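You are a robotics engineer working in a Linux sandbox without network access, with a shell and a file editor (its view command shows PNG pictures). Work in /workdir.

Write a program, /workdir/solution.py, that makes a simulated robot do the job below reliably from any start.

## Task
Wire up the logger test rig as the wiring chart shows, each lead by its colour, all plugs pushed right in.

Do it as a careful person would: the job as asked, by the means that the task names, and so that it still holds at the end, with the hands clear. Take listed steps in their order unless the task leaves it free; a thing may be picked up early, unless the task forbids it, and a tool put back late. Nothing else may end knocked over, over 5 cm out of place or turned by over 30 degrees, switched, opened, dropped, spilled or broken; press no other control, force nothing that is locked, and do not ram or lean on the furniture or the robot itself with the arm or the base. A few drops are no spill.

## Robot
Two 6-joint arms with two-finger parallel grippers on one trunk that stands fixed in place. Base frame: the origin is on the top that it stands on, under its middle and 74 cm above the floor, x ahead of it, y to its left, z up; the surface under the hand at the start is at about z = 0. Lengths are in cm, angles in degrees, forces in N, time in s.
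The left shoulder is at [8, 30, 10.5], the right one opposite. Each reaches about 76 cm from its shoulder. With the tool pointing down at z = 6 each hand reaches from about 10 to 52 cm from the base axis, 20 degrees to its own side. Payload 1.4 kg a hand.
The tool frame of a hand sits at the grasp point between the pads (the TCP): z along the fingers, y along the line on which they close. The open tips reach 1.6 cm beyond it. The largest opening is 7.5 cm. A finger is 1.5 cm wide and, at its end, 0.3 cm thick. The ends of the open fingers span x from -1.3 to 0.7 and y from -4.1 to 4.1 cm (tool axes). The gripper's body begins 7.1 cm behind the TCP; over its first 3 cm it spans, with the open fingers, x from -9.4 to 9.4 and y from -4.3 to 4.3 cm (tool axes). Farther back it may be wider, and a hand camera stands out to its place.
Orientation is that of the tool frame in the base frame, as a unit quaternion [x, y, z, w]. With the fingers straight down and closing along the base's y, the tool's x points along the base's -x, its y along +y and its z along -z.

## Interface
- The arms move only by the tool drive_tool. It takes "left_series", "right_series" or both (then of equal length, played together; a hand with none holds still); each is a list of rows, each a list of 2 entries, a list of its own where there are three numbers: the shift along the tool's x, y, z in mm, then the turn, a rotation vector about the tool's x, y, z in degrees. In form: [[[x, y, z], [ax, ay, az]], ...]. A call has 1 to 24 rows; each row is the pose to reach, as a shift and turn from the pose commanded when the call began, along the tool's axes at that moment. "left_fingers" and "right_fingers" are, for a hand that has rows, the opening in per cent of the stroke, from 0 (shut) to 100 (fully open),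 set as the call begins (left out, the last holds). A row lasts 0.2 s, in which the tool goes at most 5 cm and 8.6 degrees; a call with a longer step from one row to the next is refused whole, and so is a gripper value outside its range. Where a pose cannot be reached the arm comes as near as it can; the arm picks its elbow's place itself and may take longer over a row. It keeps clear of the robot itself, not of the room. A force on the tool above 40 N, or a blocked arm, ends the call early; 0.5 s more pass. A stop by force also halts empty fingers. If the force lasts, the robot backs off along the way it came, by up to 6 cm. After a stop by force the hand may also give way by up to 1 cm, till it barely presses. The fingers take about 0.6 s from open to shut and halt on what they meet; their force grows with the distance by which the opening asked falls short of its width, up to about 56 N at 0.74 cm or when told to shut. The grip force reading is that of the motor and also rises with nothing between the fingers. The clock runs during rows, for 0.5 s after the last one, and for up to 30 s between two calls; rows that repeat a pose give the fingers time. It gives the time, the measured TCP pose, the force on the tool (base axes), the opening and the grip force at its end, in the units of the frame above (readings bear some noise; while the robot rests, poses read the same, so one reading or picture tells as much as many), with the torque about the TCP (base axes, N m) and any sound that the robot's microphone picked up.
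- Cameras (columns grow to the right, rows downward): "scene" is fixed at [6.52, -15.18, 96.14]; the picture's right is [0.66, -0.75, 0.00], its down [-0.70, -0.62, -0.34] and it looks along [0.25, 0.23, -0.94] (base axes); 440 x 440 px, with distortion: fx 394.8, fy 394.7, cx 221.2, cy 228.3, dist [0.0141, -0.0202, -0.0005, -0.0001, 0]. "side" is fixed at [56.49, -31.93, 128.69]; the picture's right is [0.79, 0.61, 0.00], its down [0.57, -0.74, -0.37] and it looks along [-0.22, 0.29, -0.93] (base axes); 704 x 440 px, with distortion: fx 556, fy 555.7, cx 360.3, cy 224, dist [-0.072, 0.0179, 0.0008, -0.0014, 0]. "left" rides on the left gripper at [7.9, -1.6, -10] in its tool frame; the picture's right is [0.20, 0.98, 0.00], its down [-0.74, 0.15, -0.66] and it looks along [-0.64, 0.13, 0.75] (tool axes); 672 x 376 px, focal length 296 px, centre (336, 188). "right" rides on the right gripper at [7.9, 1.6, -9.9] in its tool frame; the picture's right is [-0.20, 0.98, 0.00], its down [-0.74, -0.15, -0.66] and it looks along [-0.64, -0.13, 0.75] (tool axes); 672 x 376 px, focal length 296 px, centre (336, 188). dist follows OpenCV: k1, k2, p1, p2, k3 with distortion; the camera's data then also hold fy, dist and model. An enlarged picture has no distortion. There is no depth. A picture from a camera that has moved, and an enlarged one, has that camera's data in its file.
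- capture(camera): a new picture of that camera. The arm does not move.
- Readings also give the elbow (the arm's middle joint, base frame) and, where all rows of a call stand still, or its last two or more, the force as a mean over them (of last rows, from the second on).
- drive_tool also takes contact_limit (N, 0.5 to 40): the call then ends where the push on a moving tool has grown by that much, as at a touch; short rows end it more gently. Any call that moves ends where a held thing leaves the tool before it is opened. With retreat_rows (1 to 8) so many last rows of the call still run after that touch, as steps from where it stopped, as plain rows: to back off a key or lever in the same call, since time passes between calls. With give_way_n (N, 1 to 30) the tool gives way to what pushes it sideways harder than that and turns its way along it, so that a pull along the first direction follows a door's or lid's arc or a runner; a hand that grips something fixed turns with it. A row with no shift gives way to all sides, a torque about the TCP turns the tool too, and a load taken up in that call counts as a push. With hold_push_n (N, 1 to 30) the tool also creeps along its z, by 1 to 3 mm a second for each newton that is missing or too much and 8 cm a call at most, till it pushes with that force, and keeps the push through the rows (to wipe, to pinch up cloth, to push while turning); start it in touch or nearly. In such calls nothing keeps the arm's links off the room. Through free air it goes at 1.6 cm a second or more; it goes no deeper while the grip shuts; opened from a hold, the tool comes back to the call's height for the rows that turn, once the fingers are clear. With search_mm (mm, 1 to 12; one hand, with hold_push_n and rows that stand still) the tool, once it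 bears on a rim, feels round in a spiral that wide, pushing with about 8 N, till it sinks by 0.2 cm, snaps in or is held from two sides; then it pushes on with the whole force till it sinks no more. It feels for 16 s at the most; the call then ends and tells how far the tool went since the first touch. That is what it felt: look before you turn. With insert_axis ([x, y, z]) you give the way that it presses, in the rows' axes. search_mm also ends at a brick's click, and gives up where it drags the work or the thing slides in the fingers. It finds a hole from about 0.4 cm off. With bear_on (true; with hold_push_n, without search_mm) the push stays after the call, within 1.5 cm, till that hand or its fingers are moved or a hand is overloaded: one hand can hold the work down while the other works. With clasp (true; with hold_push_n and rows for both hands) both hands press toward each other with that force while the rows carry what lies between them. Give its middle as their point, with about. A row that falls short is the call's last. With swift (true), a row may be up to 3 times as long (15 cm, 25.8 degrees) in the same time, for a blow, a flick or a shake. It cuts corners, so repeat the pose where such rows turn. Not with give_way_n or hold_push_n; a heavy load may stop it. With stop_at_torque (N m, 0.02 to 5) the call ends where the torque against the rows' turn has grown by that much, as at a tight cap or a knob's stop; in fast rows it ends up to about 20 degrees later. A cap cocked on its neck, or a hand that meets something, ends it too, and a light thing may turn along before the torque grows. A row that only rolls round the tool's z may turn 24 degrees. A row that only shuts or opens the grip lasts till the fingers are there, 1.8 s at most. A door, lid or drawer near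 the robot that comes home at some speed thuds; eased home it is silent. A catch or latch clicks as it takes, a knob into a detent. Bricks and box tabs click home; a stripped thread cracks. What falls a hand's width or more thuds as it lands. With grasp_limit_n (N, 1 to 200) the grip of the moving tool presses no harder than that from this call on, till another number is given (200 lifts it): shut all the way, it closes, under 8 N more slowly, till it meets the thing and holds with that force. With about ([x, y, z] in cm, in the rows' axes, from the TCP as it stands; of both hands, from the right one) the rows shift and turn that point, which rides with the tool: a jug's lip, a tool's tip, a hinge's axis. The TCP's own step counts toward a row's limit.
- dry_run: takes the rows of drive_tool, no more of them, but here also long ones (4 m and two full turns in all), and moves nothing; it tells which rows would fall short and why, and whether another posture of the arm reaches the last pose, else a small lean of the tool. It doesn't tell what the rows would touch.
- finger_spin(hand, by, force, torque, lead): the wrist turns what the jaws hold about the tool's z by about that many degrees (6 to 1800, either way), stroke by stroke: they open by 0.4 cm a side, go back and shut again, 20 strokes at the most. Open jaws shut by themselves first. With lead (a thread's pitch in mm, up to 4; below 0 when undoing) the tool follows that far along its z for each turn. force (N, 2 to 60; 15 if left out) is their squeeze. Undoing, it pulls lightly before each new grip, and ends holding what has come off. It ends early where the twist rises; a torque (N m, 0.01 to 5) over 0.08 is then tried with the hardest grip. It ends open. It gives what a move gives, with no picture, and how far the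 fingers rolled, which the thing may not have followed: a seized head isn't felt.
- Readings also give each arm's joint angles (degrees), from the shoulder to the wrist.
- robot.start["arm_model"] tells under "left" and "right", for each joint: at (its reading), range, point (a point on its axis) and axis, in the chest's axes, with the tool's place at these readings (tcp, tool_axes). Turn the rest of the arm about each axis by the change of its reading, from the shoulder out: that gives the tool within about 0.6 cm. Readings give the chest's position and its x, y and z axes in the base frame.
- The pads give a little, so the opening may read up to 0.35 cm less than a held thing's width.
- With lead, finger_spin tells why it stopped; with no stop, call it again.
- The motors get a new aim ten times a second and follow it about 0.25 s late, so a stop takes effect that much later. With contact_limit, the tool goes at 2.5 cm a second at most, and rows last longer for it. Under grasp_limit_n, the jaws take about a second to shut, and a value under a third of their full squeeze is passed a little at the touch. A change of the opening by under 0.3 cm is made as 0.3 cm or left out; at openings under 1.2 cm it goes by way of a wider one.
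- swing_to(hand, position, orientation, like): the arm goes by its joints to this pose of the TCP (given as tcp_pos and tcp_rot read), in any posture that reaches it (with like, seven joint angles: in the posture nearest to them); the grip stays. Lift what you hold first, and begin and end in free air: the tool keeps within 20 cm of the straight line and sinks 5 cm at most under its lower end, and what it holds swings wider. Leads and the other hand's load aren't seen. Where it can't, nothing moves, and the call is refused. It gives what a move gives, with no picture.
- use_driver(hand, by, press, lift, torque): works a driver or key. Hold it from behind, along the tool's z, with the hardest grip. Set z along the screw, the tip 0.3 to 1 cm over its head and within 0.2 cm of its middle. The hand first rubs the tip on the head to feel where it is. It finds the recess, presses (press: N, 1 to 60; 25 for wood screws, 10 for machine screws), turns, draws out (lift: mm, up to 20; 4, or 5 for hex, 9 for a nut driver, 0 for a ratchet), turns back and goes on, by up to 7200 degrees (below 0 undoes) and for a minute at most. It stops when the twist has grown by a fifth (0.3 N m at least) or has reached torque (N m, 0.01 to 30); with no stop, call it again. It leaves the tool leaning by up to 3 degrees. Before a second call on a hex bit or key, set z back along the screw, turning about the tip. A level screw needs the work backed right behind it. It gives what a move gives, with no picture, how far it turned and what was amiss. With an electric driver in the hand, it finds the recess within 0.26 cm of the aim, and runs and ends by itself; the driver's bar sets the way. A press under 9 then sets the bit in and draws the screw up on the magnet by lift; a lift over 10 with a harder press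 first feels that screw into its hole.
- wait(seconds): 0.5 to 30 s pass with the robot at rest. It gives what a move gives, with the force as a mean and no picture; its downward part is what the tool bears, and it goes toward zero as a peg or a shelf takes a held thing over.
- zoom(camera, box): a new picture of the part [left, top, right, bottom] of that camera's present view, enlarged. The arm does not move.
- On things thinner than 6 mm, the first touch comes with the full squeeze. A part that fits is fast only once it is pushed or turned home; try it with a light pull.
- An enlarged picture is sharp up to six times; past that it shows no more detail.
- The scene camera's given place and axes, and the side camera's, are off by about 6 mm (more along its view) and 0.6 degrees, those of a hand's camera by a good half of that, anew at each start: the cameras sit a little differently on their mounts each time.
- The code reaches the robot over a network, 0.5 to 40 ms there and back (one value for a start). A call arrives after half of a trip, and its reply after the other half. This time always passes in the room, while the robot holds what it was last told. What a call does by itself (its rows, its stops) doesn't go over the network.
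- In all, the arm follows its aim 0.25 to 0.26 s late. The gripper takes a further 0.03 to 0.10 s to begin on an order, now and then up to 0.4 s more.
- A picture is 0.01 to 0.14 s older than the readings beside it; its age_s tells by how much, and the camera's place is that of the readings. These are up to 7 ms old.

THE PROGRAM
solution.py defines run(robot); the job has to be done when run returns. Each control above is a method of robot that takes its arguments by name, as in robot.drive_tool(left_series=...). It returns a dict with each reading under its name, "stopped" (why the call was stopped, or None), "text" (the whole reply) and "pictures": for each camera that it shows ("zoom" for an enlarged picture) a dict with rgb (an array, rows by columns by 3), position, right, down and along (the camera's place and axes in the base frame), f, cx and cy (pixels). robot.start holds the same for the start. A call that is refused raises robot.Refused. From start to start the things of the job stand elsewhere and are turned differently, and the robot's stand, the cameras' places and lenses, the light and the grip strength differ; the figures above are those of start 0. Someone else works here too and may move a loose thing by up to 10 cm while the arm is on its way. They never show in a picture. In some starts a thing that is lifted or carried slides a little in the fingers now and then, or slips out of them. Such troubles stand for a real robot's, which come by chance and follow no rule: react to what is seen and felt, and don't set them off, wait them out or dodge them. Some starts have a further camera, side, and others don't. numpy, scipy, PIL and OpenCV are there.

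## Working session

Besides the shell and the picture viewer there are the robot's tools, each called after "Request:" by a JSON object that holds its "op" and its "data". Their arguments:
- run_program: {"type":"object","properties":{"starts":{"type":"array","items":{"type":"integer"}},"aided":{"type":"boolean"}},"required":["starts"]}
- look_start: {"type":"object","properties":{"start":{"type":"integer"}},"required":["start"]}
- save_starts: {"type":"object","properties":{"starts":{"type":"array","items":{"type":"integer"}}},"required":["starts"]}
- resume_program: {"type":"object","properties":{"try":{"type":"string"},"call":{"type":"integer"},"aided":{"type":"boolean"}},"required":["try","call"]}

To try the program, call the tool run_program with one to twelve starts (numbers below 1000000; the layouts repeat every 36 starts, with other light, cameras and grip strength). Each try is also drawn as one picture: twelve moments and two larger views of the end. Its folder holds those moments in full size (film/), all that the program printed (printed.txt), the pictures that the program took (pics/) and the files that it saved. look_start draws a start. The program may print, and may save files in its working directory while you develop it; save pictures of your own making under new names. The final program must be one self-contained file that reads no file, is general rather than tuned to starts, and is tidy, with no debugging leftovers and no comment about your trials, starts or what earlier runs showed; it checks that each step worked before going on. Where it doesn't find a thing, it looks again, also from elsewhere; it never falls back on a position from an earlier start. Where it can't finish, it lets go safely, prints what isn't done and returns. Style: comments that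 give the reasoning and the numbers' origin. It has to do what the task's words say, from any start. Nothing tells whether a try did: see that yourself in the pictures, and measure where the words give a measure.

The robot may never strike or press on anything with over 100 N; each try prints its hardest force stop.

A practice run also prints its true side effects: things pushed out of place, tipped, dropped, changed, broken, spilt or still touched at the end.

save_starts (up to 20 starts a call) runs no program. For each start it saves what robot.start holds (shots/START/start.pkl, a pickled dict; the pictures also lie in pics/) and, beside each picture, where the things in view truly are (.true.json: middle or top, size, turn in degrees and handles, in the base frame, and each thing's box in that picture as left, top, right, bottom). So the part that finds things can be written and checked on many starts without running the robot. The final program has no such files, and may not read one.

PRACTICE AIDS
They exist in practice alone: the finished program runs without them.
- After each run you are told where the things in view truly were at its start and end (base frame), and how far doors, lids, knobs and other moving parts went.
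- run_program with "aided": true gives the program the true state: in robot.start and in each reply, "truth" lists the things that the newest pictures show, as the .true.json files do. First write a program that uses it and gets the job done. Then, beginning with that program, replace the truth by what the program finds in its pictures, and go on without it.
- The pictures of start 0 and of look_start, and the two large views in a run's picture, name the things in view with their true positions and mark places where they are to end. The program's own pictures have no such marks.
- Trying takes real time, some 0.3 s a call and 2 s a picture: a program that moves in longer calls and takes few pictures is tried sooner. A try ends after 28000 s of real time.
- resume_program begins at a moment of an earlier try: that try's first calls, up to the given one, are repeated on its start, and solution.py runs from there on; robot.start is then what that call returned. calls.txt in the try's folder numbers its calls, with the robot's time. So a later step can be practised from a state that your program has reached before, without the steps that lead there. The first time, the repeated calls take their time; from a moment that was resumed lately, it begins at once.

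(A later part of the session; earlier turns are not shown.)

```bash
cd /workdir; sed -n 900,1300p solution.py
```

```text
    """How sharply the picture changes across each expected edge, up to `reach` pixels to either side.

    Gives the offsets in pixels, the sharpness at each, and the edges' normals in the picture.
    """
    pixels = view.project(points)
    along = view.project(points + 0.01 * directions) - pixels
    along /= np.linalg.norm(along, axis=1, keepdims=True) + 1e-9
    normals = along @ [[0, 1], [-1, 0]]
    offsets = np.arange(-reach - 0.5, reach + 1, 0.5)
    grid = (pixels[:, None, None] + offsets[:, None, None] * normals[:, None, None]
            + np.linspace(-1, 1, 5)[:, None] * view.f / 400 * along[:, None, None]).astype(np.float32)
    lines = cv2.remap(view.tones, grid.reshape(len(points), -1, 2), None, cv2.INTER_LINEAR,
                      borderMode=cv2.BORDER_REPLICATE).reshape(*grid.shape[:3], 3).mean(axis=2)
    return offsets[1:-1], np.linalg.norm(lines[:, 2:] - lines[:, :-2], axis=-1), normals


def pull_of_edges(offsets, sharpness, expected, spread):
    """Where each edge lies, taken as the sharpness near where it is expected, and how strong it is there."""
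    peaks = np.maximum(sharpness - ndimage.uniform_filter1d(sharpness, 15, axis=1), 0)
    peaks = np.minimum(peaks.max(axis=1, keepdims=True), 0.25) * peaks / (peaks.max(axis=1, keepdims=True) + 1e-6)
    weights = np.sqrt(peaks + 1e-9) * (peaks > 0.02) * np.exp(-0.5 * ((offsets - expected[:, None]) / spread) ** 2)
    total = weights.sum(axis=1) + 1e-9
    return weights @ offsets / total, total


def edge_terms(view, plug, axes, width):
    """For the edges of a plug that a view shows: how they move with the plug, and their profiles."""
    points, directions = plug_edges(apply(inv(plug), view.T[:3, 3]))
    points, directions = apply(plug, points), directions @ plug[:3, :3].T
    seen = view.inside(view.project(points), 3) & ~behind_fingers(view, points)
    if seen.sum() < 20:
        return None
    points, directions = points[seen], directions[seen]
    offsets, sharpness, normals = edge_profiles(view, points, directions, 3 * width + 4)
    motions = np.concatenate([np.broadcast_to(axes, (len(points), 3, 3)),
                              np.radians(np.cross(axes, points[:, None] - middle_of(plug)))], axis=1)
    return np.einsum('np,npk,njk->nj', normals, view.slopes(points), motions), offsets, sharpness, width


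def fit_plug(views, guess, spread, start=0.15):
    """Draws a plug's model onto the edges in some pictures.

    `spread` is the doubt in the guess, as shifts (cm) and turns (degrees) about the plug's middle;
    edges pull from `start` cm off at first. Gives the pose, and how well the edges agree (0 to 1).
    """
    middle = pose([-BODY_LENGTH / 2, 0, 0])
    prior, change, plug = np.diag(np.asarray(spread, float) ** -2), np.zeros(6), guess
    firsts = [max(start * view.f / np.linalg.norm(guess[:3, 3] - view.T[:3, 3]), 1.5) for view in views]
    for widths in np.geomspace(firsts, 1.2, 5):
        terms = [edge_terms(view, plug, guess[:3, :3].T, width) for view, width in zip(views, widths)]
        if not any(terms):
            return guess, 0.0
        step = np.zeros(6)
        for _ in range(6):
            H, g, strengths = prior, -prior @ change, []
            for J, offsets, sharpness, width in filter(None, terms):
                found, strength = pull_of_edges(offsets, sharpness, J @ step, width)
                weighted = J.T * strength / (strength + 0.3) / width ** 2
                H, g, strengths = H + weighted @ J, g + weighted @ found, np.r_[strengths, strength]
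            step = np.linalg.solve(H, g)
        change = change + step
        plug = guess @ middle @ nudge(change) @ inv(middle)
    return plug, float(np.mean(np.minimum(strengths / 1.5, 1)))


def best_fit(views, guesses, spread):
    """Fits a plug from one guess after the other, till the edges agree as they do only for the truth."""
    best = guesses[0], 0.0
    for guess in guesses:
        best = max(best, fit_plug(views, guess, spread), key=lambda fit: fit[1])
        if best[1] > 0.85:
            break
    return best


def sample(view, image, points):
    """An image's values where a view shows these points; 0 outside it."""
    pixels = view.project(points).astype(np.float32)
    values = cv2.remap(image.astype(np.float32), pixels.reshape(-1, *pixels.shape[-2:]), None, cv2.INTER_LINEAR)
    return values.reshape(pixels.shape[:-1])


def rim_shift(view, socket):
    """How far a socket lies from where a close view expects it, going by its bright rim; None if that is hidden.

    Part of the rim shows round a plug, so the plug's depth can be measured against it.
    """
    angles = np.radians(np.arange(0, 360, 8))
    circle = np.c_[0 * angles, np.cos(angles), np.sin(angles)]
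    covered = outline(view, plug_shapes(in_socket(socket)), 3)
    circle = circle[sample(view, covered, mouth(socket) + 0.735 * circle) == 0]
    shifts = np.array(list(itertools.product(np.arange(-2, 2, 0.01), np.arange(-0.6, 0.6, 0.02), [0])))
    rim, disc = (sample(view, view.tones.mean(axis=-1), mouth(socket) + shifts[:, None] + radius * circle)
                 for radius in (0.825, 0.735))
    contrasts = np.tanh((rim - disc) / 2).mean(axis=1)       # the plug's own bright edges count no more than the rim
    return shifts[contrasts.argmax()] if contrasts.max() > 0.6 else None       # a rim scores 0.8 or more


def colour_share(view, colour, plug, backs=(0.2, BODY_LENGTH - 0.2), radius=0.4):
    """The share of a colour on what a view shows of a plug's body, or of another stretch of its axis."""
    across = np.cross(plug[:3, 0], view.T[:3, 3] - plug[:3, 3])
    axis = apply(plug, np.outer(np.linspace(*backs, 8), [-1, 0, 0]))
    points = np.vstack([axis + across / np.linalg.norm(across) * aside for aside in (-radius, 0, radius)])
    points = points[~behind_fingers(view, points)]
    return float(sample(view, view.shares[colour], points).mean()) if len(points) else 0.0


def cable_share(view, colour, plug):
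    """The same behind the plug's cone. The cable tells a plug from a spacer or a part of a circuit board."""
    return colour_share(view, colour, plug, (3.4, 4.6), 0.08)


def surroundings(view, plug):
    """The share of bare wood in a band 1 cm wide round a plug."""
    per_cm = view.f / np.linalg.norm(plug[:3, 3] - view.T[:3, 3])
    near, far = (outline(view, plug_shapes(plug), int(margin * per_cm)) for margin in (0.25, 1.0))
    band = far & ~near & ~view.blind
    return view.shares['wood'][band].mean() if band.any() else 0.0


def lying_plugs(view, colour):
    """What may be loose plugs of one colour: [(merit, pose)]. One in full view has a merit over 1.2."""
    found = []
    for score, _, guess in spot_plugs(view, [colour], 0.42):
        plug, edges = fit_plug([view], guess, [0.3, 0.3, 0.03, 10, 1, 6])
        if view.inside(view.project(apply(plug, [[-3.5, 0, 0], [0.5, 0, 0]]))).all():
            merit = 0.5 * score + 0.7 * edges + 0.2 * surroundings(view, plug) + 0.25 * cable_share(view, colour, plug)
            found.append((merit, plug))
    return found


def distinct(sightings):
    """The best sighting of each plug, the best first."""
    ranked = sorted(sightings, key=lambda sighting: -sighting[0])
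    return [(merit, plug) for k, (merit, plug) in enumerate(ranked)
            if all(apart(plug, other) > 1.1 for _, other in ranked[:k])]


def locate(views, colour, near):
    """The pose of the plug that several views show near a guess, and how well its edges agree.

    It may rest on a cable, so each sighting is tried at several heights along its ray.
    """
    fits = []
    for view in views:
        seen = [plug for _, _, plug in spot_plugs(view, [colour], 0.4) if apart(plug, near) < 2.5]
        if not seen:
            continue
        flat, camera = min(seen, key=lambda plug: apart(plug, near)), view.T[:3, 3]
        fits.append(fit_plug(views, flat, [0.3, 0.3, 0.03, 10, 1, 6]))
        if fits[-1][1] > 0.8:
            break
        ray = (camera - middle_of(flat)) / (camera[2] - BODY_FLAT)
        raised = [pose(middle_of(flat) + ray * height, rot([0, 0, heading(flat) + turn]) @ rot([0, pitch, 0]))
                  @ pose([BODY_LENGTH / 2, 0, 0]) for height in np.arange(0.2, 5, 0.3)
                  for pitch in (-30, -15, 0, 15, 30, 45) for turn in (-12, 0, 12)]
        raised.sort(key=lambda plug: -sum(colour_share(other, colour, plug) for other in views))
        plug, edges = best_fit(views, raised[:6], [0.3, 0.3, 0.3, 30, 10, 8])
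        fits.append((plug, edges - 0.05))       # with more freedom anything fits a little better
    return max(fits, key=lambda fit: fit[1], default=(near, 0.0))


def cable_points(views, plug):
    """Points on the leads round a loose plug, and the colour of each.

    A point counts if two views show the same colour there and none shows bare bench. The plug itself
    is left out; it hides what lies before and behind it, as the hand and the rig do.
    """
    level, heights = np.arange(-11, 11, CABLE_RADIUS), np.arange(CABLE_RADIUS, 7.5, CABLE_RADIUS)
    points = np.stack(np.meshgrid(level, level, heights), -1).reshape(-1, 3) + middle_of(plug) * [1, 1, 0]
    votes = np.zeros((len(points), len(CHART)), np.int8)
    for view in views:
        per_cm = view.f / np.linalg.norm(plug[:3, 3] - view.T[:3, 3])
        known = ~view.blind & ~outline(view, plug_shapes(plug, 0), int(0.15 * per_cm))
        bare = known & (thickness_of(view.shares['wood'] > 0.4) > 0.1 * per_cm)
        labels = np.select([bare, known & (view.shares['wood'] < 0.4)],
                           [-2, np.argmax([view.shares[colour] for colour in CHART], axis=0)], -1)
        pixels = np.round(view.project(points)).astype(int)
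        seen = np.full(len(points), -1)
        inside = view.inside(pixels)
        seen[inside] = labels[pixels[inside, 1], pixels[inside, 0]]
        votes += seen[:, None] == np.arange(len(CHART))
        points, votes = points[seen > -2], votes[seen > -2]
    solid = votes.max(axis=1) > 1
    return points[solid], np.array(list(CHART))[votes[solid].argmax(axis=1)]


# ---------------------------------------------------------------------------------------------
# Ways to hold a plug
# ---------------------------------------------------------------------------------------------

OPENING = 2.6       # leaves 0.6 beside the plug, and as much beside a neighbour that lies 3 cm off
HELD_WIDTHS = 0.93, 1.3     # the fingers read 1.06 across the flats of a plug's body, 1.22 across its corners
FIRM = 0.3          # gives a plug the full squeeze, but the fingers do not slam shut if it slips out
PERCH = 1.5         # this far above a grip, the fingertips are just over the plug's top


def grip_pose(plug, tilt=35, back=1.75, turn=0, roll=0):
    """The tool's pose with the fingertips' low corner `back` behind the front of the plug's body.

    At a tilt of 35 degrees the fingers' front edges stand nearly upright, so they stay clear of the
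    rig when the plug is home. The corner goes 0.5 below the plug's axis, 0.1 above the bench.
    """
    pitch = -np.degrees(np.arcsin(plug[2, 0]))
    frame = pose(apply(plug, [-back, 0, 0]),
                 rot([0, 0, heading(plug)]) @ rot([0, pitch, 0]) @ rot([0, 0, turn]) @ rot([roll, 0, 0]))
    corner = apply(frame, [0, 0, BODY_FLAT * abs(np.sin(np.radians(roll))) - 0.5])
    axes = frame[:3, :3] @ tool_axes(0, tilt)
    return pose(corner - axes @ [FINGER_REAR, 0, FINGER[0, 0]], axes)


def on_cable(plug, bend, back):
    """The pose of a straight plug and cable that agree with a bent one at `back` behind the body's front.

    The cable leaves the cone in an arc of `bend` degrees per cm.
    """
    free = max(back - BODY_LENGTH - CONE_LENGTH, 0)
    half = pose(rotation=rot([0, 0, bend * free / 2]))
    chord = free * np.sinc(bend * free / 360)
    flat = lying(middle_of(plug), heading(plug))
    return flat @ pose([free - back, 0, 0]) @ half @ pose([-chord, 0, 0]) @ half @ pose([back, 0, 0])


def above_bench(tool):
    """The same pose, raised if need be till the fingertips' low corner is 0.1 above the bench."""
    corners = apply(tool, [[x, y, FINGER[0, 0]] for x in (FINGER[0, 1], FINGER_REAR) for y in (-BODY_FLAT, BODY_FLAT)])
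    return shifted(tool, [0, 0, max(0.1 - corners[:, 2].min(), 0)])


def pinched(held, opening):
    """A plug's pose in the tool's frame once the pads have centred it, lined it up and rolled it."""
    along = held[:3, 0] * [1, 0, 1] / np.hypot(held[0, 0], held[2, 0])
    axes = np.c_[along, [0, 1, 0], np.cross(along, [0, 1, 0])] @ rot([30 * (opening < 1.14), 0, 0])
    return pose(middle_of(held) * [1, 0, 1], axes) @ pose([BODY_LENGTH / 2, 0, 0])


def tool_for(held, plug, roll=0):
    """The tool's pose that lays a held plug along a pose's x axis; the hand is rolled by `roll`."""
    across = held[1, :3]
    return plug @ pose(rotation=rot([roll - np.degrees(np.arctan2(across[2], across[1])), 0, 0])) @ inv(held)


@functools.cache
def hand_points(opening):
    """Points on the fingers, on the gripper's body and on the camera, in the tool's frame."""
    depth, front, thickness = FINGER[::-1].T
    points = [[x, side * (opening / 2 + y), z] for z in np.linspace(depth[0], depth[-1], 20)
              for x in np.linspace(np.interp(z, depth, front), FINGER_REAR, 7)
              for y in (0, np.interp(z, depth, thickness)) for side in (1, -1)]
    points += itertools.product(np.linspace(-9.4, FINGER_REAR, 7), (-4.3, 0, 4.3), (-7.1, -10))
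    points += itertools.product((6.5, 9.4), (-3.5, 3.5), (-9, -11))
    return np.array(points)


def rig_distance(points):
    outside = np.maximum(RIG_BOX[0] - points, points - RIG_BOX[1])
    outside[:, 2] = points[:, 2] - RIG_BOX[1, 2]
    return outside.max(axis=1)


def clearance(tools, opening, filled=()):
    """Least distance of the hand, in any of these poses, to the rig, the plugs in it and the bench.

    The fingertips are meant to come down to the bench, and do not count there.
    """
    local = hand_points(opening)
    points = np.vstack([apply(tool, local) for tool in tools])
    least = min(rig_distance(points).min(), points[np.tile(local[:, 2] < -1, len(tools)), 2].min() - 0.5)
    for socket in filled:
        offsets = points - mouth(socket)
        offsets[:, 0] -= np.clip(offsets[:, 0], -BODY_LENGTH - CONE_LENGTH + BODY_FLAT, 0)
        least = min(least, np.linalg.norm(offsets, axis=1).min() - BODY_FLAT)
    return least


def keeps_off_rig(tools, points):
    """Whether points that ride with the tool stay clear of the rig's base plate, or at least come no nearer."""
    gaps = [rig_distance(apply(tool, points)).min() for tool in tools]
    return min(gaps) > min(0.8, gaps[0] - 0.1)


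def socket_roll(arm, held, socket):
    """The least roll of the hand about the pin with which the arm reaches a socket; else None."""
    rolls = (roll for roll in (0, -12, 12, -24, 24)
             if all(arm.reaches(tool_for(held, in_socket(socket, depth), roll)) for depth in (2.5, -2)))
    return next(rolls, None)


def serves(arm, socket):
    """Whether an arm reaches a socket with a plug in the usual grip."""
    return socket_roll(arm, inv(grip_pose(pose())), socket) is not None


class Grip(collections.namedtuple('Grip', 'kind cost tilt back turn roll opening')):
    def on(self, plug, bend=0):
        if self.kind == 'cable':
            plug = on_cable(plug, bend, self.back)
        return above_bench(grip_pose(plug, self.tilt, self.back, self.turn, self.roll))


def grips(kind, cost, tilts, backs, turns, rolls, openings):
    """All mixes of these values; each comes with its drawback, in cm of pushing a cable aside.

    A turned hand has to open wider. Between close neighbours it opens less, and has to aim better.
    """
    turns, rolls = ({side * angle: drawback for angle, drawback in angles.items() for side in (1, -1)}
                    for angles in (turns, rolls))
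    mixes = itertools.product(*(choices.items() for choices in (tilts, backs, turns, rolls, openings)))
    return [Grip(kind, cost + sum(drawbacks), tilt, back, turn, roll, opening + 2 * abs(np.sin(np.radians(turn))))
            for (tilt, back, turn, roll, opening), drawbacks in (zip(*mix) for mix in mixes)]


# With the first kind a plug can go straight into its socket. The others only serve to move it to a
# better place: by its body from other sides, or by its cable where it lies under other things.
# A hand that is rolled far opens only a little for a cable, or its lower finger would dig into the bench.
GRIPS = (grips('plugging', 0, {35: 0, 42: 0.1}, {1.8: 0, 2.1: 0.1}, {0: 0, 15: 0.25},
               {0: 0, 8: 0.1, 16: 0.3}, {OPENING: 0, 2.05: 0.15})
         + grips('body', 1.5, {20: 0, 35: 0, 0: 0.1}, {1.2: 0, 2.2: 0}, {0: 0, 20: 0.1, 180: 0.4},
                 {0: 0, 14: 0.1, 28: 0.3}, {OPENING: 0, 2.05: 0.15})
         + grips('cable', 1.6, {20: 0, 35: 0, 0: 0.1}, {4: 0, 5: 0.1, 6.2: 0.2, 7.5: 0.4}, {0: 0, 22: 0.1, 45: 0.3},
                 {0: 0, 12: 0.1}, {2.05: 0, 1.4: 0.15})
         + grips('cable', 2.05, {20: 0, 35: 0}, {4: 0, 5: 0.1, 6.2: 0.2, 7.5: 0.4}, {0: 0}, {24: 0}, {1.4: 0}))


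class Clutter:
    """The leads round a loose plug, and how much they are in the hand's way.

    They are stiff, and cling to the fingers, so one that is brushed may be dragged down onto the plug.
    """

    def __init__(self, views, plug, colour, filled):
        points, colours = cable_points(views, plug)
        # The plug's own cable is traced as the arc that keeps closest to low points of its colour.
        low = (colours == colour) & (points[:, 2] < plug[2, 3] + 1)
        arcs = {bend: np.array([apply(on_cable(plug, bend, back), [-back, 0, 0])[:2] for back in np.arange(2, 9, 0.25)])
                for bend in range(-20, 21, 2)}
        tree = KDTree(points[low, :2])
        self.bend = min(arcs, key=lambda bend: np.minimum(tree.query(arcs[bend])[0], 0.7).mean() + 0.002 * abs(bend))
        own = low & (KDTree(arcs[self.bend]).query(points[:, :2])[0] < 0.9)
        x, y, _ = apply(inv(plug), points).T
        self.covered = np.sum((x < -BODY_LENGTH) & (np.abs(y) < 1) & (points[:, 2] > 0.5) & (colours != colour)) > 3
        # Close to the rig the views tell nothing, but there the leads run straight out of their plugs.
        stubs = [mouth(socket) - [back, 0, 0] for socket in filled for back in np.arange(3.4, 5, 0.1)]
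        self.points = np.vstack([points[~own], *stubs, np.full((4, 3), 99.0)])
        # Nothing gives way low down, nor just behind a plug in its socket.
        self.weights = np.maximum(np.interp(self.points[:, 2], [0.5, 2, 4], [4, 2, 1]),
                                  np.interp(self.points[:, 0], [-6.5, -4], [1, 3]))
        self.tree, self.filled = KDTree(self.points), filled

    def depths(self, tool, opening):
        """How deep each point reaches into the fingers and the gap between them: from any side, and from theirs."""
        x, y, z = apply(inv(tool), self.points).T
        depth, front, thickness = FINGER[::-1].T
        sideways = opening / 2 + np.interp(z, depth, thickness) - np.abs(y)
        inside = np.min([sideways, x - np.interp(z, depth, front), FINGER_REAR - x, depth[-1] - z], axis=0)
        return inside + CABLE_RADIUS, np.sign(y) * (sideways + CABLE_RADIUS)

    def intrusion(self, tool, opening):
        """How much the leads are in the fingers' way. Three stray points do not count."""
        return max(np.partition(self.depths(tool, opening)[0] * self.weights, -4)[-4], 0)

    def part(self, tools, opening):
        """Follows the fingers through some poses as they push the leads aside.

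        A hand that left toward a lead that leans on it would take that lead along.
        """
        for tool in tools:
            inside, sideways = self.depths(tool, opening)
            self.points = self.points + np.outer(sideways * (inside > 0), tool[:3, 1])

    def nearness(self, points):
        """By how much the nearest lead comes within 1.2 cm of some points."""
        return max(1.2 - self.tree.query(points, [4])[0].min(), 0)

    def way_out(self, arm, tool, opening, leading, drags=((0, 0),)):
        """The poses of the way up from a pose that brushes least; None if there is none.

        `leading` are the points, in the tool's frame, that must not catch a lead. The way may begin with
        a drag along the bench (back, aside). It rises 7.5 cm, which takes the fingertips over all leads.
        """
        ahead = np.cross(tool[:3, 1], [0, 0, 1])
        across, options = np.cross([0, 0, 1], ahead), []
        for (back, aside), lean, drift in itertools.product(drags, (0.6, 0, 1.1), (0, 0.45, -0.45)):
            drag, rise = aside * across - back * ahead, drift * across - lean * ahead + [0, 0, 1]
            way = [shifted(tool, drag + rise * up) for up in np.linspace(0, 7.5, 11)]
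            cost = (0.5 * max(self.intrusion(T, opening) for T in [shifted(tool, drag / 2), *way[:8:2]])
                    + 2 * self.nearness(np.vstack([apply(T, leading) for T in way[1:]]))
                    + 0.05 * (back + 2 * abs(aside) + abs(lean - 0.6) + abs(drift)))
            if self.covered and opening:        # the lead across the plug's cable is lifted too, and is taut at 11 cm
                cost += 0.4 * max(np.hypot(way[-1][0, 3] + BODY_LENGTH + CONE_LENGTH, way[-1][2, 3] - SOCKET_Z) - 11, 0)
            options.append((cost, way))
        for cost, way in sorted(options, key=lambda option: option[0]):
            if (clearance(way, opening, self.filled) > 0.1 and keeps_off_rig([tool, *way], leading)
                    and arm.reaches(way[0]) and arm.reaches(way[-1])):
                return way
        return None


# ---------------------------------------------------------------------------------------------
# Which plug next
# ---------------------------------------------------------------------------------------------
```

```bash
cd /workdir; sed -n 1300,1660p solution.py
```

```text
# ---------------------------------------------------------------------------------------------

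# How a lead runs back from a socket, as (x, share of the way toward its other end): in an arch, or
# in a tight loop if its plugs have changed sides. Both were traced in pictures.
ARCH = np.array([(0, 0), (-5.5, 0.01), (-8, 0.09), (-11, 0.26), (-14, 0.4), (-15.3, 0.5)])
LOOP = np.array([(0, 0), (-5, 0.02), (-6.5, 0.16), (-8, 0.38), (-9, 0.56), (-11, 0.62), (-12.5, 0.5)])

Site = collections.namedtuple('Site', 'colour x y yaw')         # a loose plug
Leg = collections.namedtuple('Leg', 'socket end looped')        # half a lead; its other end is at y = end


@functools.lru_cache(100000)
def hindrance(site, leg):
    """How much a leg is in the way of the fingers, which take up 3.3 cm to either side at its height.

    At the rig's foot it counts thrice, since it cannot be pushed aside there.
    """
    shape, y = LOOP if leg.looped else ARCH, SOCKETS[leg.socket]
    corners = shape[:, 0] + 1j * (y + shape[:, 1] * (leg.end - y))
    line = np.interp(np.linspace(0, len(shape) - 1, 40), np.arange(len(shape)), corners)
    fingers = site.x + 1j * site.y - np.exp(1j * np.radians(site.yaw)) * np.array([0, 1.5, 3, 4.5])
    return max(3.3 - np.abs(fingers[:, None] - line).min(), 0) ** 2 * np.interp(site.x, [-5, -2], [0.5, 1.5])


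def outcomes(sites, legs):
    """Each plug that could go in next, as (trouble to expect, its site, its socket, the sites and legs after it)."""
    filled = {leg.socket for leg in legs}
    for site in sites:
        partners = [other for other in sites if other.colour == site.colour and other != site]
        for socket in set(CHART[site.colour]) - filled:
            y, other_y = SOCKETS[socket], SOCKETS[OTHER_END[socket]]
            cost, left = sum(hindrance(site, leg) for leg in legs), sites - {site, *partners}
            cost += cost ** 2 / 8       # one plug that is shut in is worse than several that are hard to get
            if partners:
                # The other plug stays and turns outward till the two are 17 cm apart; then it is dragged.
                # If they end under 7 cm apart, it comes along toward the rig instead.
                # It should not be pushed or passed over, nor be left on the wrong side of this one, and few
                # leads should hang half wired at a time.
                _, x, end, _ = partners[0]
                side = np.sign(end - site.y)
                spread = side * (end - y)
                cost += (0.3 * max(spread - 17, 0) + max(2.5 - spread, 0) + 2 * (side * (other_y - y) < 0)
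                         + 0.4 * sum(OTHER_END[other] not in filled for other in filled))
                end = y + side * np.clip(spread, -17, 17)
                yaw = side * np.clip(4 * (spread - 4) - 3 * (site.x + 4), 0, 70)
                x = min(x - site.x * np.interp(spread, [3, 8], [0.7, 0.08]), max(x, -1.4))
                yield cost, site, socket, (left | {Site(site.colour, x, end, yaw)}, legs | {Leg(socket, end, False)})
            else:
                looped = (site.y - other_y) * (y - other_y) < 0
                others = {leg for leg in legs if leg.socket != OTHER_END[socket]}
                wired = {Leg(socket, other_y, looped), Leg(OTHER_END[socket], y, looped)}
                yield cost, site, socket, (left, frozenset(others | wired))


def next_move(sites, legs):
    """For each lead the best plug and socket to go on with: [(site, socket)], the best lead first.

    Leads that are in cover loose plugs, so the order matters. A beam search plays the rest through.
    """
    def outlook(item):
        (sites, legs), cost = item
        return cost + sum(hindrance(site, leg) for site in sites for leg in legs)

    totals = []
    for cost, site, socket, state in outcomes(frozenset(sites), frozenset(legs)):
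        beam = {state: cost}
        for _ in range(len(sites) - 1):
            grown = {}
            for state, paid in beam.items():
                for cost, _, _, after in outcomes(*state):
                    grown[after] = min(paid + cost, grown.get(after, np.inf))
            beam = dict(sorted(grown.items(), key=outlook)[:12])
        totals.append((min(beam.values()), site, socket))
    return [(site, socket) for _, site, socket in sorted(totals)]


# ---------------------------------------------------------------------------------------------
# The job
# ---------------------------------------------------------------------------------------------

SAFE_Z = 12.5       # with the tool this high, the fingers and a held plug pass over the rig
CARRY_Z = 7.5       # a plug carried this high passes over those in the sockets, and over their leads
NEAREST_X = -3.5    # no nearer to the rig with an upright hand, or its toe meets the chart behind


class Job:
    def __init__(self, robot):
        self.robot = robot
        # A fit that breaks down on a useless picture is a failed step like any other.
        self.mishaps = (Trouble, robot.Refused, np.linalg.LinAlgError, cv2.error)
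        self.filled = set()     # sockets with a plug in them
        self.home = set()       # those whose plug was seen to be right in
        self.arms = [Arm(robot, name, self.filled) for name in HANDS]
        self.arm = None         # the one at work; the other waits at the side
        self.held = None        # pose of the held plug in the tool's frame
        self.trail = []         # the tool's poses since it gripped a loose plug
        self.places = {}        # colour: its loose plugs, as last seen
        self.looped = set()     # leads whose plugs changed sides on the way to their sockets
        self.doubted = []       # things that looked like plugs from afar only
        self.tried = []         # (socket, where its plug lay, the grip) for each time a hand went for one
        self.failures = collections.Counter()       # colour: failed steps since one of its plugs went in
        self.pushes = collections.Counter()         # socket: how often its plug had to be pushed once more
        self.strays = 0         # close views in a row in which a socket was not where it should be
        self.snags = []         # where a held plug was meant to be when a lead held the hand back

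    # -- getting about

    def use(self, arm):
        if self.arm is not arm:
            self.park()
            self.arm = arm
        return arm

    def park(self):
        if self.arm:
            self.travel(self.arm.base @ pose([27, 36 * self.arm.side, 17], tool_axes(0, 10)))
        self.arm = None

    def travel(self, target, opening=None):
        """Takes the empty hand to a pose by way of a safe height."""
        tool = self.arm.tool
        ends = [shifted(T, [0, 0, SAFE_Z - T[2, 3]]) for T in (tool, target) if T[2, 3] < SAFE_Z]
        self.arm.move(*ends, target, opening=opening)

    def nearer_arms(self, y):
        return sorted(self.arms, key=lambda arm: -arm.side * (y - arm.base[1, 3]))

    def look_at(self, point, width, back=2.5, aside=0, height=SAFE_Z, arms=None):
        """A whole picture and one `width` cm wide of a point, with the hand `back` behind and `aside` of it.

        Gives None if no arm gets there.
        """
        position = [min(point[0] - back, NEAREST_X), point[1] + aside, height]
        # The camera looks past the fingertips at the bench under them; it sees farther ahead by leaning.
        tilt = int(np.clip(1.6 * (point[0] - position[0]), 4, 30))
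        for arm in arms or self.nearer_arms(point[1]):
            target = arm.leaning(position, tilt=tilt)
            if target is not None:
                self.use(arm)
                self.travel(target, WIDE_OPEN)
                whole, enlarged = arm.look(), arm.zoom(np.array(point), width)
                enlarged.T = whole.T @ inv(whole.read) @ enlarged.read      # as the landmarks tell it
                return whole, enlarged
        return None

    # -- looking round

    def find_rig(self, arm, other):
        """Looks along the rig's front from high up, from several places if need be."""
        arm.errors[Arm.BASE] = other.errors[Arm.BASE]
        arm.move(shifted(arm.tool, [-4, 0, 3]))
        middle = 3 * bool(other.calibration.count)
        for x, y, z in ((-16, 7, 20), (-18, 0, 18), (-20, 14, 18), (-13, 3, 21), (-24, 7, 18)):
            target = arm.leaning([x, middle + y * arm.side, z], tilt=25)
            if target is not None:
                arm.swing(target)
                view = arm.look()
                if arm.calibration.count:
                    return view
        raise Trouble('the rig was not found')

    def survey(self):
        """Each arm learns its errors from views of the rig, and sees the leads on its half meanwhile."""
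        sightings = {colour: [] for colour in CHART}
        for arm, other in (self.arms, self.arms[::-1]):
            views = [self.find_rig(self.use(arm), other)]
            # Near and far, turned and upright: that tells the joints' offsets from the camera's.
            for x, y, z, yaw, tilt in ((-10, 10, 8, -20, 35), (-9, 16, 8, 25, 35), (-14, 8, 16, 0, 4),
                                       (-24, 8, 16, 0, 8), (-24, 28, 16, 0, 8), (-14, 28, 16, 0, 4)):
                target = arm.leaning([x, 3 + y * arm.side, z], yaw * arm.side, tilt)
                if target is not None:
                    with contextlib.suppress(*self.mishaps):        # a view from short of the place serves too
                        arm.move(target)
                    views.append(arm.look(1.5))
            for view in views:
                view.T = arm.camera_of(view)
            arm.wood = np.median([wood for wood in map(wood_colour, views) if wood is not None], axis=0)
            for view in views[-4:]:
                for score, colour, plug in spot_plugs(view, list(CHART)):
                    sightings[colour].append((score + 0.5 * surroundings(view, plug), plug))
        self.places = {colour: [plug for _, plug in distinct(seen)[:2]] for colour, seen in sightings.items()}

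    def find(self, colour):
        """A lead's loose plugs: looks where they should be, from several sides, then all over the bench."""
        wanted = len(set(CHART[colour]) - self.filled)
        hints = [middle_of(plug) for plug in self.places[colour] if not times_at(plug, self.doubted)]
        hints += [[-6, SOCKETS[socket], BODY_FLAT] for socket in CHART[colour] if socket in self.filled or not hints]
        last = np.mean(hints, axis=0)
        others = sorted(itertools.product((1, -9, -19, -28), (-40, -25, -10, 6, 22, 38), [BODY_FLAT]),
                        key=lambda place: np.linalg.norm(place - last))
        near = [(last, 0), *((hint, 0) for hint in hints if np.linalg.norm(hint - last) > 8), (last, 9), (last, -9)]
        looks = near + [(place, 0) for place in others]

        def doubt(plug):
            """Far from where it should be, only a plug in full view is believed: spacers look much alike."""
            gap = np.linalg.norm(hints - middle_of(plug), axis=1).min()
            return 0.15 * times_at(plug, self.doubted) + np.interp(gap, [10, 18], [0, 0.35])

        sightings = []
        for count, (place, aside) in enumerate(looks):
            for view in self.look_at(place, 32, 4, aside, 15) or ():
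                sightings += [(merit - doubt(plug), plug) for merit, plug in lying_plugs(view, colour)]
            # The longer the search, the more it pays to take a close look at something half hidden.
            least = np.interp(count, [0, len(near) - 1, len(looks) - 2, len(looks) - 1], [1.2, 1.05, 0.95, 0.5])
            found = [plug for merit, plug in distinct(sightings)[:wanted] if merit > least]
            # A plug that hides will come out when the other end of its lead is lifted.
            if len(found) == wanted or (found and count >= len(near) - 1):
                return found
        raise Trouble('no loose plug was seen')

    def study(self, colour, guess, arms):
        """Looks at a loose plug from both sides, from above and from behind. Gives its pose and the leads round it."""
        pairs = []
        for arm in arms:
            if len(pairs) < 3:
                seen = (self.look_at(middle_of(guess), 20, back, aside * arm.side, 15, [arm])
                        for back, aside in ((4, 0), (4, 9), (13, 0), (4, -9), (13, 9), (4, 15)))
                pairs = max(pairs, list(itertools.islice(filter(None, seen), 4)), key=len)
        views = [view for _, view in pairs]
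        plug, edges = locate(views, colour, guess)
        cable = max((cable_share(view, colour, plug) for view in views), default=0)
        if edges < 0.5 or cable < 0.4 or times_at(plug, map(in_socket, self.filled)):
            self.doubted.append(guess)
            raise Trouble('the plug was not where it had been seen')
        return plug, Clutter([whole for whole, _ in pairs], plug, colour, self.filled)

    # -- picking up and putting down

    def plan(self, plug, socket, clutter):
        """How to fetch a plug: the arm, the grip, the tool's pose in it, and the way down to it.

        What has failed at this place counts against a grip, and so does shifting a plug again and again.
        """
        failed = [grip for _, place, grip in self.tried if apart(place, plug) < 1.2]
        shifts = sum(grip.kind != 'plugging' for wanted, _, grip in self.tried if wanted == socket)

        def cost(grip):
            tool = grip.on(plug, clutter.bend)
            return (grip.cost + max(clutter.intrusion(shifted(tool, [0, 0, up]), grip.opening) for up in (0, PERCH))
                    + sum(0.6 * (grip.kind == old.kind) + 0.3 * (grip.back == old.back) + 0.2 * (grip.roll == old.roll)
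                          for old in failed)
                    + 0.4 * shifts * (grip.kind != 'plugging')
                    + 3 * (grip.kind == 'cable' and middle_of(plug)[2] > 1.2))       # its cable is not on the bench

        arms = self.nearer_arms((plug[1, 3] + SOCKETS[socket]) / 2)
        takers = [arm for arm in arms if serves(arm, socket)]
        tips = [[x, 0, FINGER[0, 0]] for x in (FINGER[0, 1], FINGER_REAR)]
        for grip in sorted(GRIPS, key=cost):
            tool = grip.on(plug, clutter.bend)
            perch = shifted(tool, [0, 0, PERCH])
            if clearance([tool, perch], grip.opening, self.filled) > 0.2:
                for arm in takers if grip.kind == 'plugging' else arms:
                    way = arm.reaches(tool) and clutter.way_out(arm, perch, 0, tips)
                    if way:
                        self.tried.append((socket, plug, grip))
                        return arm, grip, tool, way[::-1]
        raise Trouble('the plug lies where no hand gets at it')

    def take_hold(self, colour, plug, grip, tool, entry):
        """Closes the fingers on a loose plug.

        They come in shut and open only just above it, so that no lead that runs overhead gets between them.
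        """
        arm = self.arm
        self.travel(entry, opening=0)
        arm.move(shifted(tool, [0, 0, PERCH]), step=1.0)
        arm.fingers(grip.opening)
        # On their way the fingers may have brushed its lead and shifted it.
        view = arm.zoom(middle_of(plug), 7)
        seen, edges = fit_plug([view], plug, [0.1, 0.3, 0.05, 20, 1, 4], 0.25)
        if edges > 0.65:
            tool, plug = tool @ pose([0, tool[:3, 1] @ (middle_of(seen) - middle_of(plug)), 0]), seen
        elif colour_share(view, colour, plug) < 0.2:
            raise Trouble('the plug has moved')
        if arm.settle(shifted(tool, [0, 0, PERCH]), 0.2) > 1 or arm.settle(tool, 0.2) > 0.7:
            raise Trouble('something holds the hand off')
        closing, (least, most) = (FIRM, 200), HELD_WIDTHS       # other widths mean nothing, or something else as well
        if grip.kind == 'cable':
            # It lies so low that the tips have to touch the bench. Held gently, it reads 0.2.
            arm.follow([shifted(tool, [0, 0, -down]) for down in (0.3, 0.6, 0.6)])
            closing, least, most = (0, 12), 0.06, 0.9
        with contextlib.suppress(Trouble):      # a thing that rolls between the pads is reported as lost
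            arm.fingers(*closing)
        if not least < arm.opening < most:
            raise Trouble('the fingers did not close on the plug alone')
        self.held, self.trail = pinched(inv(arm.tool) @ plug, arm.opening), [tool]

    def haul(self, *ends, most=2):
        """Moves the held plug 2.5 cm at a time, and stops if its lead or another has caught.

        The arm gives about 1 cm to 1.5 N, so it lags long before it would pull a plug out.
        """
        for T in route(self.arm.goal, ends, 2.5, 15):
            lag = self.arm.move(T, step=1.3)
            if lag > most:
                self.snags.append(T @ self.held)
                raise Caught('a lead has caught')
            self.trail.append(T)

    def retrace(self, poses):
        """Takes the held plug back along its trail, as long as nothing holds it back with over 5 N."""
        for T in poses[::-1]:
            if self.arm.move(T, step=1.5) > 3.5:
                return

    def snagging(self, tools):
        """How much a way with the held plug is like those on which a lead has caught: up to 1 for each."""
        return sum(max(1 - min(apart(T @ self.held, snag) for T in tools) / 4, 0) for snag in self.snags)

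    def let_go(self):
        self.trail = []
        self.arm.fingers(OPENING - 0.3)
        try:
            self.arm.move(self.arm.tool @ pose([0, 0, -5]), step=1.0)
        except Trouble:     # the arm is folded up too far for that
            self.arm.move(shifted(self.arm.tool, [1, 0, 4]), step=1.0)

    def move_aside(self, plug, socket, clutter):
        """Draws the held plug along under the other leads to a better place, turning it toward the rig."""
        start, flat = shifted(self.trail[0], [0, 0, 0.5]), lying(middle_of(plug), heading(plug))
        takers = [arm for arm in self.arms if serves(arm, socket)]

        def way_to(goal):
            return route(start, [goal @ inv(flat) @ start], 1.5, 12)

        def cost(goal):
            usual, way = GRIPS[0].on(goal), way_to(goal)
            return (clutter.intrusion(usual, OPENING + 1) + max(1.5 - clearance([usual], OPENING, self.filled), 0)
                    + 0.5 * max(clutter.intrusion(T, HELD_WIDTHS[1]) for T in way) + 2 * self.snagging(way)
                    + 0.07 * apart(goal, plug) + 0.006 * abs(heading(goal)) + 0.02 * abs(goal[1, 3] - SOCKETS[socket])
                    + (0 if any(arm.reaches(usual) for arm in takers) else 3 + 0.2 * abs(goal[1, 3] - SOCKETS[socket])))

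        goals = [lying(middle_of(plug) + [*by, 0], kept * heading(plug))
                 for by in itertools.product(np.arange(-9, 10, 1.5), repeat=2) if 2.5 < np.hypot(*by) < 9.1
                 for kept in (0, 0.5, 1)]
        for goal in sorted(goals, key=cost):
            way = way_to(goal)
            if (keeps_off_rig([start, *way], apply(self.held, [[PIN_LENGTH, 0, 0]]))
                    and clearance(way, HELD_WIDTHS[1], self.filled) > 0 and all(map(self.arm.reaches, way[::-3]))):
                self.haul(start, way[-1], shifted(way[-1], [0, 0, -0.45]))
                self.let_go()
                return goal
        raise Trouble('there is no better place for the plug')

    def check_grip(self):
        """Measures how the plug sits between the fingers, in which it may slide and tip."""
        arm = self.arm
        if not HELD_WIDTHS[0] < arm.opening < HELD_WIDTHS[1]:
            raise Trouble('the plug has slipped')
        view = arm.zoom(middle_of(arm.tool @ self.held), 6)
        tool = view.T @ inv(arm.camera_on_tool)
        last = tool @ pinched(self.held, arm.opening)
        ahead, up = last[:3, 0], np.cross(tool[:3, 1], last[:3, 0])
        guesses = [pose(middle_of(last) + ahead * slid + up * sunk, rot(tool[:3, 1] * tipped) @ last[:3, :3])
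                   @ pose([BODY_LENGTH / 2, 0, 0])
                   for tipped, slid, sunk in itertools.product((0, 10, -10, 22, -22), (0, 0.5, -0.5), (0, 0.25, -0.25))]
        plug, edges = best_fit([view], guesses, [0.3, 0.1, 0.2, 20, 5, 1.5])
        if edges < 0.55:
            raise Trouble('the plug is not seen clearly in the fingers')
        self.held = inv(tool) @ plug
```

```bash
cd /workdir; sed -n 1660,1970p solution.py
```

```text
    # -- plugging in

    def tip(self, socket):
        """Where the held plug's pin ends, counted from the middle of a socket's mouth."""
        return apply(self.arm.tool @ self.held, [PIN_LENGTH, 0, 0]) - mouth(socket)

    def lead_pin(self, socket, roll, rows):
        """Leads the pin's tip through rows of (depth, left, up, push)."""
        poses = [tool_for(self.held, shifted(in_socket(socket, depth), [0, left, up]), roll)
                 for depth, left, up, _ in rows]
        self.arm.follow(poses, [row[3] for row in rows], mouth(socket))
        return self.tip(socket)

    def carry(self, socket, clutter):
        """Lifts the held plug out from among the leads, and brings it before a socket. Gives the hand's roll."""
        arm = self.arm
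        axis = apply(self.held, [[x, 0, 0] for x in (PIN_LENGTH, 0, -BODY_LENGTH / 2)])
        drags = itertools.product((0, 1.5, 3), (0, 1.5, -1.5, 3, -3))
        way = clutter.way_out(arm, self.trail[0], arm.opening, axis, drags)
        if way is None:
            raise Trouble('there is no way out for the plug')
        self.haul(shifted(way[0], [0, 0, 0.5]), way[-1])
        self.check_grip()
        roll = socket_roll(arm, self.held, socket)
        if roll is None:
            raise Trouble('the plug sits askew in the fingers')
        target, ends = tool_for(self.held, in_socket(socket, -1.6), roll), []
        for T in (arm.tool, target):        # both ends of the trip along the rig keep 1.5 cm from it
            points = apply(T, hand_points(HELD_WIDTHS[1]))
            front = max(points[points[:, 2] < T[2, 3] + 4, 0].max(), (T @ self.held)[0, 3] + PIN_LENGTH)
            ends.append(shifted(T, [min(-1.5 - front, 0), 0, CARRY_Z - (T @ self.held)[2, 3]]))
        try:
            self.haul(*ends, target)
        except Caught:      # a lead that has got round the fingers slides off them high over the rig's front
            high = [shifted(T, [3.5, 0, SAFE_Z - CARRY_Z]) for T in ends]
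            if not all(map(arm.reaches, high)):
                raise
            self.haul(ends[0], *high, ends[1], target)
        return roll

    def enter(self, socket, roll):
        """Gets the pin into the hole, which takes it from 0.2 cm off at most.

        Straight at it first, then feeling round in a spiral, then about points round the aim.
        """
        arm = self.arm
        straight = [(-0.3, 0, 0, 0), (-0.1, 0, 0, 1), (0.1, 0, 0, 2)]
        spiral = [(min(0.15 * k - 0.3, 0.15), 0.025 * k * np.cos(k), 0.025 * k * np.sin(k), min(0.5 * k, 1.5))
                  for k in range(22)]
        aims = [(0, 0)] * 3 + [(0, 0.25), (0, -0.25), (0.25, 0), (-0.25, 0)]
        for count, aim in enumerate(aims):
            arm.look(0.6)
            self.check_grip()
            arm.settle(tool_for(self.held, shifted(in_socket(socket, -0.55), [0, *aim]), roll))
            rows = np.array((spiral if count > 1 else straight) + [(0.3, 0, 0, 3)] * 2) + [0, *aim, 0]
            depth, left, up = self.lead_pin(socket, roll, rows)
            # On the rim the tip stays at -0.1; in the hole it runs freely to 0.3, and 7 N take it to 0.8.
            if 0.08 < depth < 0.7:
                depth, *aside = self.lead_pin(socket, roll, [(0.5, left, up, 5)] + [(0.7, left, up, 7)] * 2)
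                if depth > 0.5 and np.hypot(aside[0] - left, aside[1] - up) < 0.3:
                    return
            self.lead_pin(socket, roll, [(0, left, up, 0), (-0.4, left, up, -1), (-0.8, 0, 0, -1), (-1.2, 0, 0, 0)])
        self.filled.add(socket)     # so that it gets a close look, which tells if the rig has slid
        raise Trouble(f'the pin did not find {socket}')

    def push_home(self, socket, roll):
        """Pushes harder each time till the plug snaps in, which takes about 14 N. Gives whether it did.

        Each push eases off within its call: one that lasts would read as a blocked arm.
        """
        left, up = np.clip(self.tip(socket)[1:], -0.15, 0.15)

        def push(*steps):
            depth = min(self.tip(socket)[0] + 0.3, SEATED)
            with contextlib.suppress(Trouble):      # whatever stopped it, the look afterwards tells
                self.lead_pin(socket, roll, [(depth, left, up, force) for force in steps])

        for most in (14, 16, 18):
            push(9, most - 3, most, most, most - 4, 8)
            snapped = 'snap' in self.arm.heard
            # Deeper than 1.42 the plug is home already, or it slides in the fingers, or the whole rig gives way.
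            if snapped or self.tip(socket)[0] > 1.42 or self.arm.opening < HELD_WIDTHS[0]:
                break
        if snapped:     # the snap comes 0.1 before the end
            push(11, 14, 14, 10, 8)
        push(6, 3, 1, 0)
        return snapped

    def plug_in(self, socket, roll):
        """Puts the held plug into the socket before it, and lets go."""
        self.enter(socket, roll)
        self.filled.add(socket)     # whatever happens from here on, a look at the socket comes next
        # A pin that has wedged stops 0.5 short and needs a new grip. Deeper than that, a lead lies between.
        if not self.push_home(socket, roll) and (self.tip(socket)[0] > 0.92 or np.abs(self.arm.strain).max() > 1):
            self.pull_out(socket, roll)
            raise Trouble('a lead has caught on the pin')
        self.let_go()

    def pull_out(self, socket, roll):
        """Pulls harder each time till the held plug comes out of its socket, which takes 5 to 8 N."""
        for most in (5, 8, 11):
            pulls = [(0.8, 0, 0, -most / 2), (0.7, 0, 0, -most), (0.6, 0, 0, -most), (-0.5, 0, 0, -2)]
            depth = self.lead_pin(socket, roll, pulls + [(-1.6, 0, 0, 0)] * 2)[0]
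            if depth < -0.5:
                return
        self.let_go()       # any more would drag the rig along
        raise Trouble('the plug does not come out')

    def close_view(self, socket, aside):
        """An enlarged picture of a socket from above, its place set right by the socket's rim; or None."""
        views = self.look_at(middle_of(in_socket(socket)), 9, 2, aside)
        if not views:
            return None
        whole, view = views
        shift = rim_shift(view, socket)
        if shift is not None:
            # The rig may slide from 16 N on. It has if two views in a row are off by twice the usual error.
            self.strays = self.strays + 1 if abs(shift[0]) > 0.2 else 0
            if self.strays > 1:
                for arm in self.arms:
                    arm.calibration.loosen(1.5 * abs(shift[0]))
            if self.strays != 1:
                pixel = whole.project(mouth(socket) + shift)
                self.arm.calibration.keep(whole, [(list(SOCKETS).index(socket), pixel)])
            view.T = shifted(view.T, -shift)
        return view

    def inspect(self, socket):
        """Looks down on a socket, and notes whether its plug is in it and right in. Gives the plug's depth."""
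        guesses = [in_socket(socket, SEATED - out) for out in (0, 0.35, 0.7, 1.05)]
        fits, edges, depth = [], 0, 0
        for view in filter(None, (self.close_view(socket, aside) for aside in (0, 7, -7))):
            plug, edges = best_fit([view], guesses, [0.25, 0.05, 0.005, 20, 0.1, 2.5])
            share = colour_share(view, COLOUR_OF[socket], plug)
            fits.append((edges * (share > 0.4), plug[0, 3] + PIN_LENGTH))
            edges = max(fits)[0]
            depth = np.mean([seen for agreement, seen in fits if agreement > edges - 0.1])
            # One view is good to 0.02. In doubt, more are taken.
            if edges > 0.7 and depth > SEATED and not self.strays:
                break
        self.filled.discard(socket)
        self.home.discard(socket)
        if edges > 0.55:
            self.filled.add(socket)
            # Plugs that are right in read 1.30, those at their catch 1.21; a taut lead may keep them there.
            # So one in doubt is pushed again, but twice at most.
            if depth > (1.255, 1.235, 1.17)[min(self.pushes[socket], 2)]:
                self.home.add(socket)
        return depth

    def grip_plugged(self, socket, depth):
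        """Grips a plug in a socket, well back. Gives the hand's roll."""
        self.held = inv(grip_pose(pose(), 38, 2.1))
        for arm in self.nearer_arms(SOCKETS[socket]):
            roll = socket_roll(arm, self.held, socket)
            if roll is not None:
                tool = tool_for(self.held, in_socket(socket, min(depth, SEATED)), roll)
                self.use(arm)
                self.travel(tool @ pose([0, 0, -3]), OPENING - 0.3)
                arm.move(tool, step=1.0)
                arm.settle(tool)
                arm.fingers(FIRM)
                return roll
        raise Trouble(f'no arm reaches {socket}')

    def untangle(self, socket):
        """Unplugs a half-wired lead, draws it up out of the others, lays it on top of them and plugs it in again.

        The lead is 40 cm long. To get that high, the hand has to lean back till its fingers are level.
        """
        colour, y, other = COLOUR_OF[socket], SOCKETS[socket], SOCKETS[OTHER_END[socket]]
        self.inspect(OTHER_END[socket])
        if OTHER_END[socket] in self.filled:        # the plug that gave trouble has got in after all
            return
        roll = self.grip_plugged(socket, SEATED)
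        target = tool_for(self.held, in_socket(socket, -1.6), roll)
        above = shifted(target, [0, 0, 4])
        # The loose end is to land beyond the other leads, and toward its own socket.
        for x, share in itertools.product((-19, -16, -13), (1, 0.7, 0.4)):
            landing = y + share * (other - y)
            way = [above, *(pose(position, tool_axes(0, tilt)) for position, tilt in (
                ([-8, y, 25], 75), ([-11, y, 51], 100), ([x, landing, 48], 100),
                ([x, landing, 38], 85), ([x + 2, y, 20], 55))), above]
            if all(map(self.arm.reaches, route(target, way, 8, 30))):
                break
        else:
            raise Trouble('the arm cannot lift the lead clear')
        self.home.discard(socket)
        self.pull_out(socket, roll)
        self.trail = [shifted(target, [-2, 0, 0])]
        try:
            self.haul(*way, target, most=3)     # about 4.5 N; 6 N would lever the plug out of the fingers
            self.places[colour] = [lying([x, landing], 0)]
        except Caught:
            self.arm.move(*self.trail[:0:-1], target, step=1.5)
        del self.trail[1:]
        self.filled.discard(socket)
        self.looped.discard(colour)
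        self.plug_in(socket, roll)

    # -- the whole

    def moves(self):
        """The loose plugs, each with a socket for it, as (colour, plug, socket), the best to go on with first."""
        plugs, legs = {}, []
        for colour, sockets in CHART.items():
            loose = self.places[colour][:len(set(sockets) - self.filled)]
            plugs.update({Site(colour, *np.round(plug[:2, 3], 1), round(heading(plug))): plug for plug in loose})
            legs += [Leg(socket, loose[0][1, 3] if loose else SOCKETS[OTHER_END[socket]], colour in self.looped)
                     for socket in sockets if socket in self.filled]
        return [(site.colour, plugs[site], socket) for site, socket in next_move(plugs, legs)]

    def place_plug(self, colour):
        """Takes one of a lead's loose plugs to its socket, or, if it lies badly, to a better place."""
        self.places[colour] = self.find(colour)
        _, guess, socket = next(move for move in self.moves() if move[0] == colour)
        others = [other for other in self.places[colour] if other is not guess]
        arms = sorted(self.nearer_arms(guess[1, 3]),
                      key=lambda arm: not (arm.reaches(grip_pose(guess)) and serves(arm, socket)))
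        plug, clutter = self.study(colour, guess, arms)
        arm, grip, tool, way = self.plan(plug, socket, clutter)
        self.use(arm)
        self.take_hold(colour, plug, grip, tool, way[0])
        clutter.part(way, 0)
        clutter.part([way[-1], tool], arm.opening)
        if grip.kind != 'plugging':
            self.places[colour] = others + [self.move_aside(plug, socket, clutter)]
            return
        self.plug_in(socket, self.carry(socket, clutter))
        first = SOCKETS[OTHER_END[socket]]
        if OTHER_END[socket] in self.filled and (plug[1, 3] - first) * (SOCKETS[socket] - first) < 0:
            self.looped.add(colour)
        self.places[colour], self.failures[colour] = others, 0

    def advance(self, colour):
        """Does the next thing that a lead needs."""
        plugged = [socket for socket in CHART[colour] if socket in self.filled]
        unchecked = [socket for socket in plugged if socket not in self.home]
        for socket in unchecked:
            depth = self.inspect(socket)
            if socket in self.filled - self.home:
                self.pushes[socket] += 1
                self.push_home(socket, self.grip_plugged(socket, depth))
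                self.let_go()
            elif OTHER_END[socket] not in self.filled:      # the lead has drawn its other plug along
                self.places[colour] = self.find(colour)
        if unchecked:
            return
        if plugged and self.failures[colour] >= 2:
            self.failures[colour] = -1      # it gets three attempts before the next time
            self.untangle(plugged[0])
        else:
            self.place_plug(colour)

    def attempt(self, step, subject):
        """Does a step. If it fails, a held plug goes back the way it came, and the hand comes up empty."""
        try:
            step(subject)
        except self.mishaps as trouble:
            print(f'Setback with {subject}: {trouble}')
            self.failures[subject] += 1
            with contextlib.suppress(*self.mishaps):
                if self.trail and self.arm.opening > self.arm.asked + 0.06:
                    self.retrace(self.trail)
            with contextlib.suppress(*self.mishaps):
                if self.arm and (self.trail or self.arm.tool[2, 3] < SAFE_Z - 1):
                    self.let_go()

    def wire(self):
        """Goes on till each lead is done or has had 12 steps, of which it needs 4 if all goes well."""
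        steps = collections.Counter()
        while True:
            # First what has just been pushed in is checked, then leads are sought whose place is unknown.
            urgent = [COLOUR_OF[socket] for socket in SOCKETS if socket in self.filled - self.home]
            urgent += [colour for colour in CHART if not self.places[colour] and not steps[colour]]
            queue = [colour for colour in urgent + [colour for colour, _, _ in self.moves()] + list(CHART)
                     if steps[colour] < 12 and not self.home >= set(CHART[colour])]
            if not queue:
                return
            steps[queue[0]] += 1
            self.attempt(self.advance, queue[0])

    def run(self):
        self.survey()
        for _ in range(3):
            self.wire()
            # Work on later leads may have pulled at earlier ones, so every socket is checked again.
            for socket in SOCKETS:
                self.attempt(self.inspect, socket)
            if len(self.home) == len(SOCKETS):
                break


def run(robot):
    job = Job(robot)
    try:
        job.run()
    except job.mishaps as trouble:
        print(f'Stopped: {trouble}.')
    with contextlib.suppress(*job.mishaps):
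        job.park()
    missing = [f'the {COLOUR_OF[socket]} plug in {socket}' for socket in SOCKETS if socket not in job.home]
    print('Not done: ' + ', '.join(missing) + '.' if missing else 'All 14 plugs are right in.')
```

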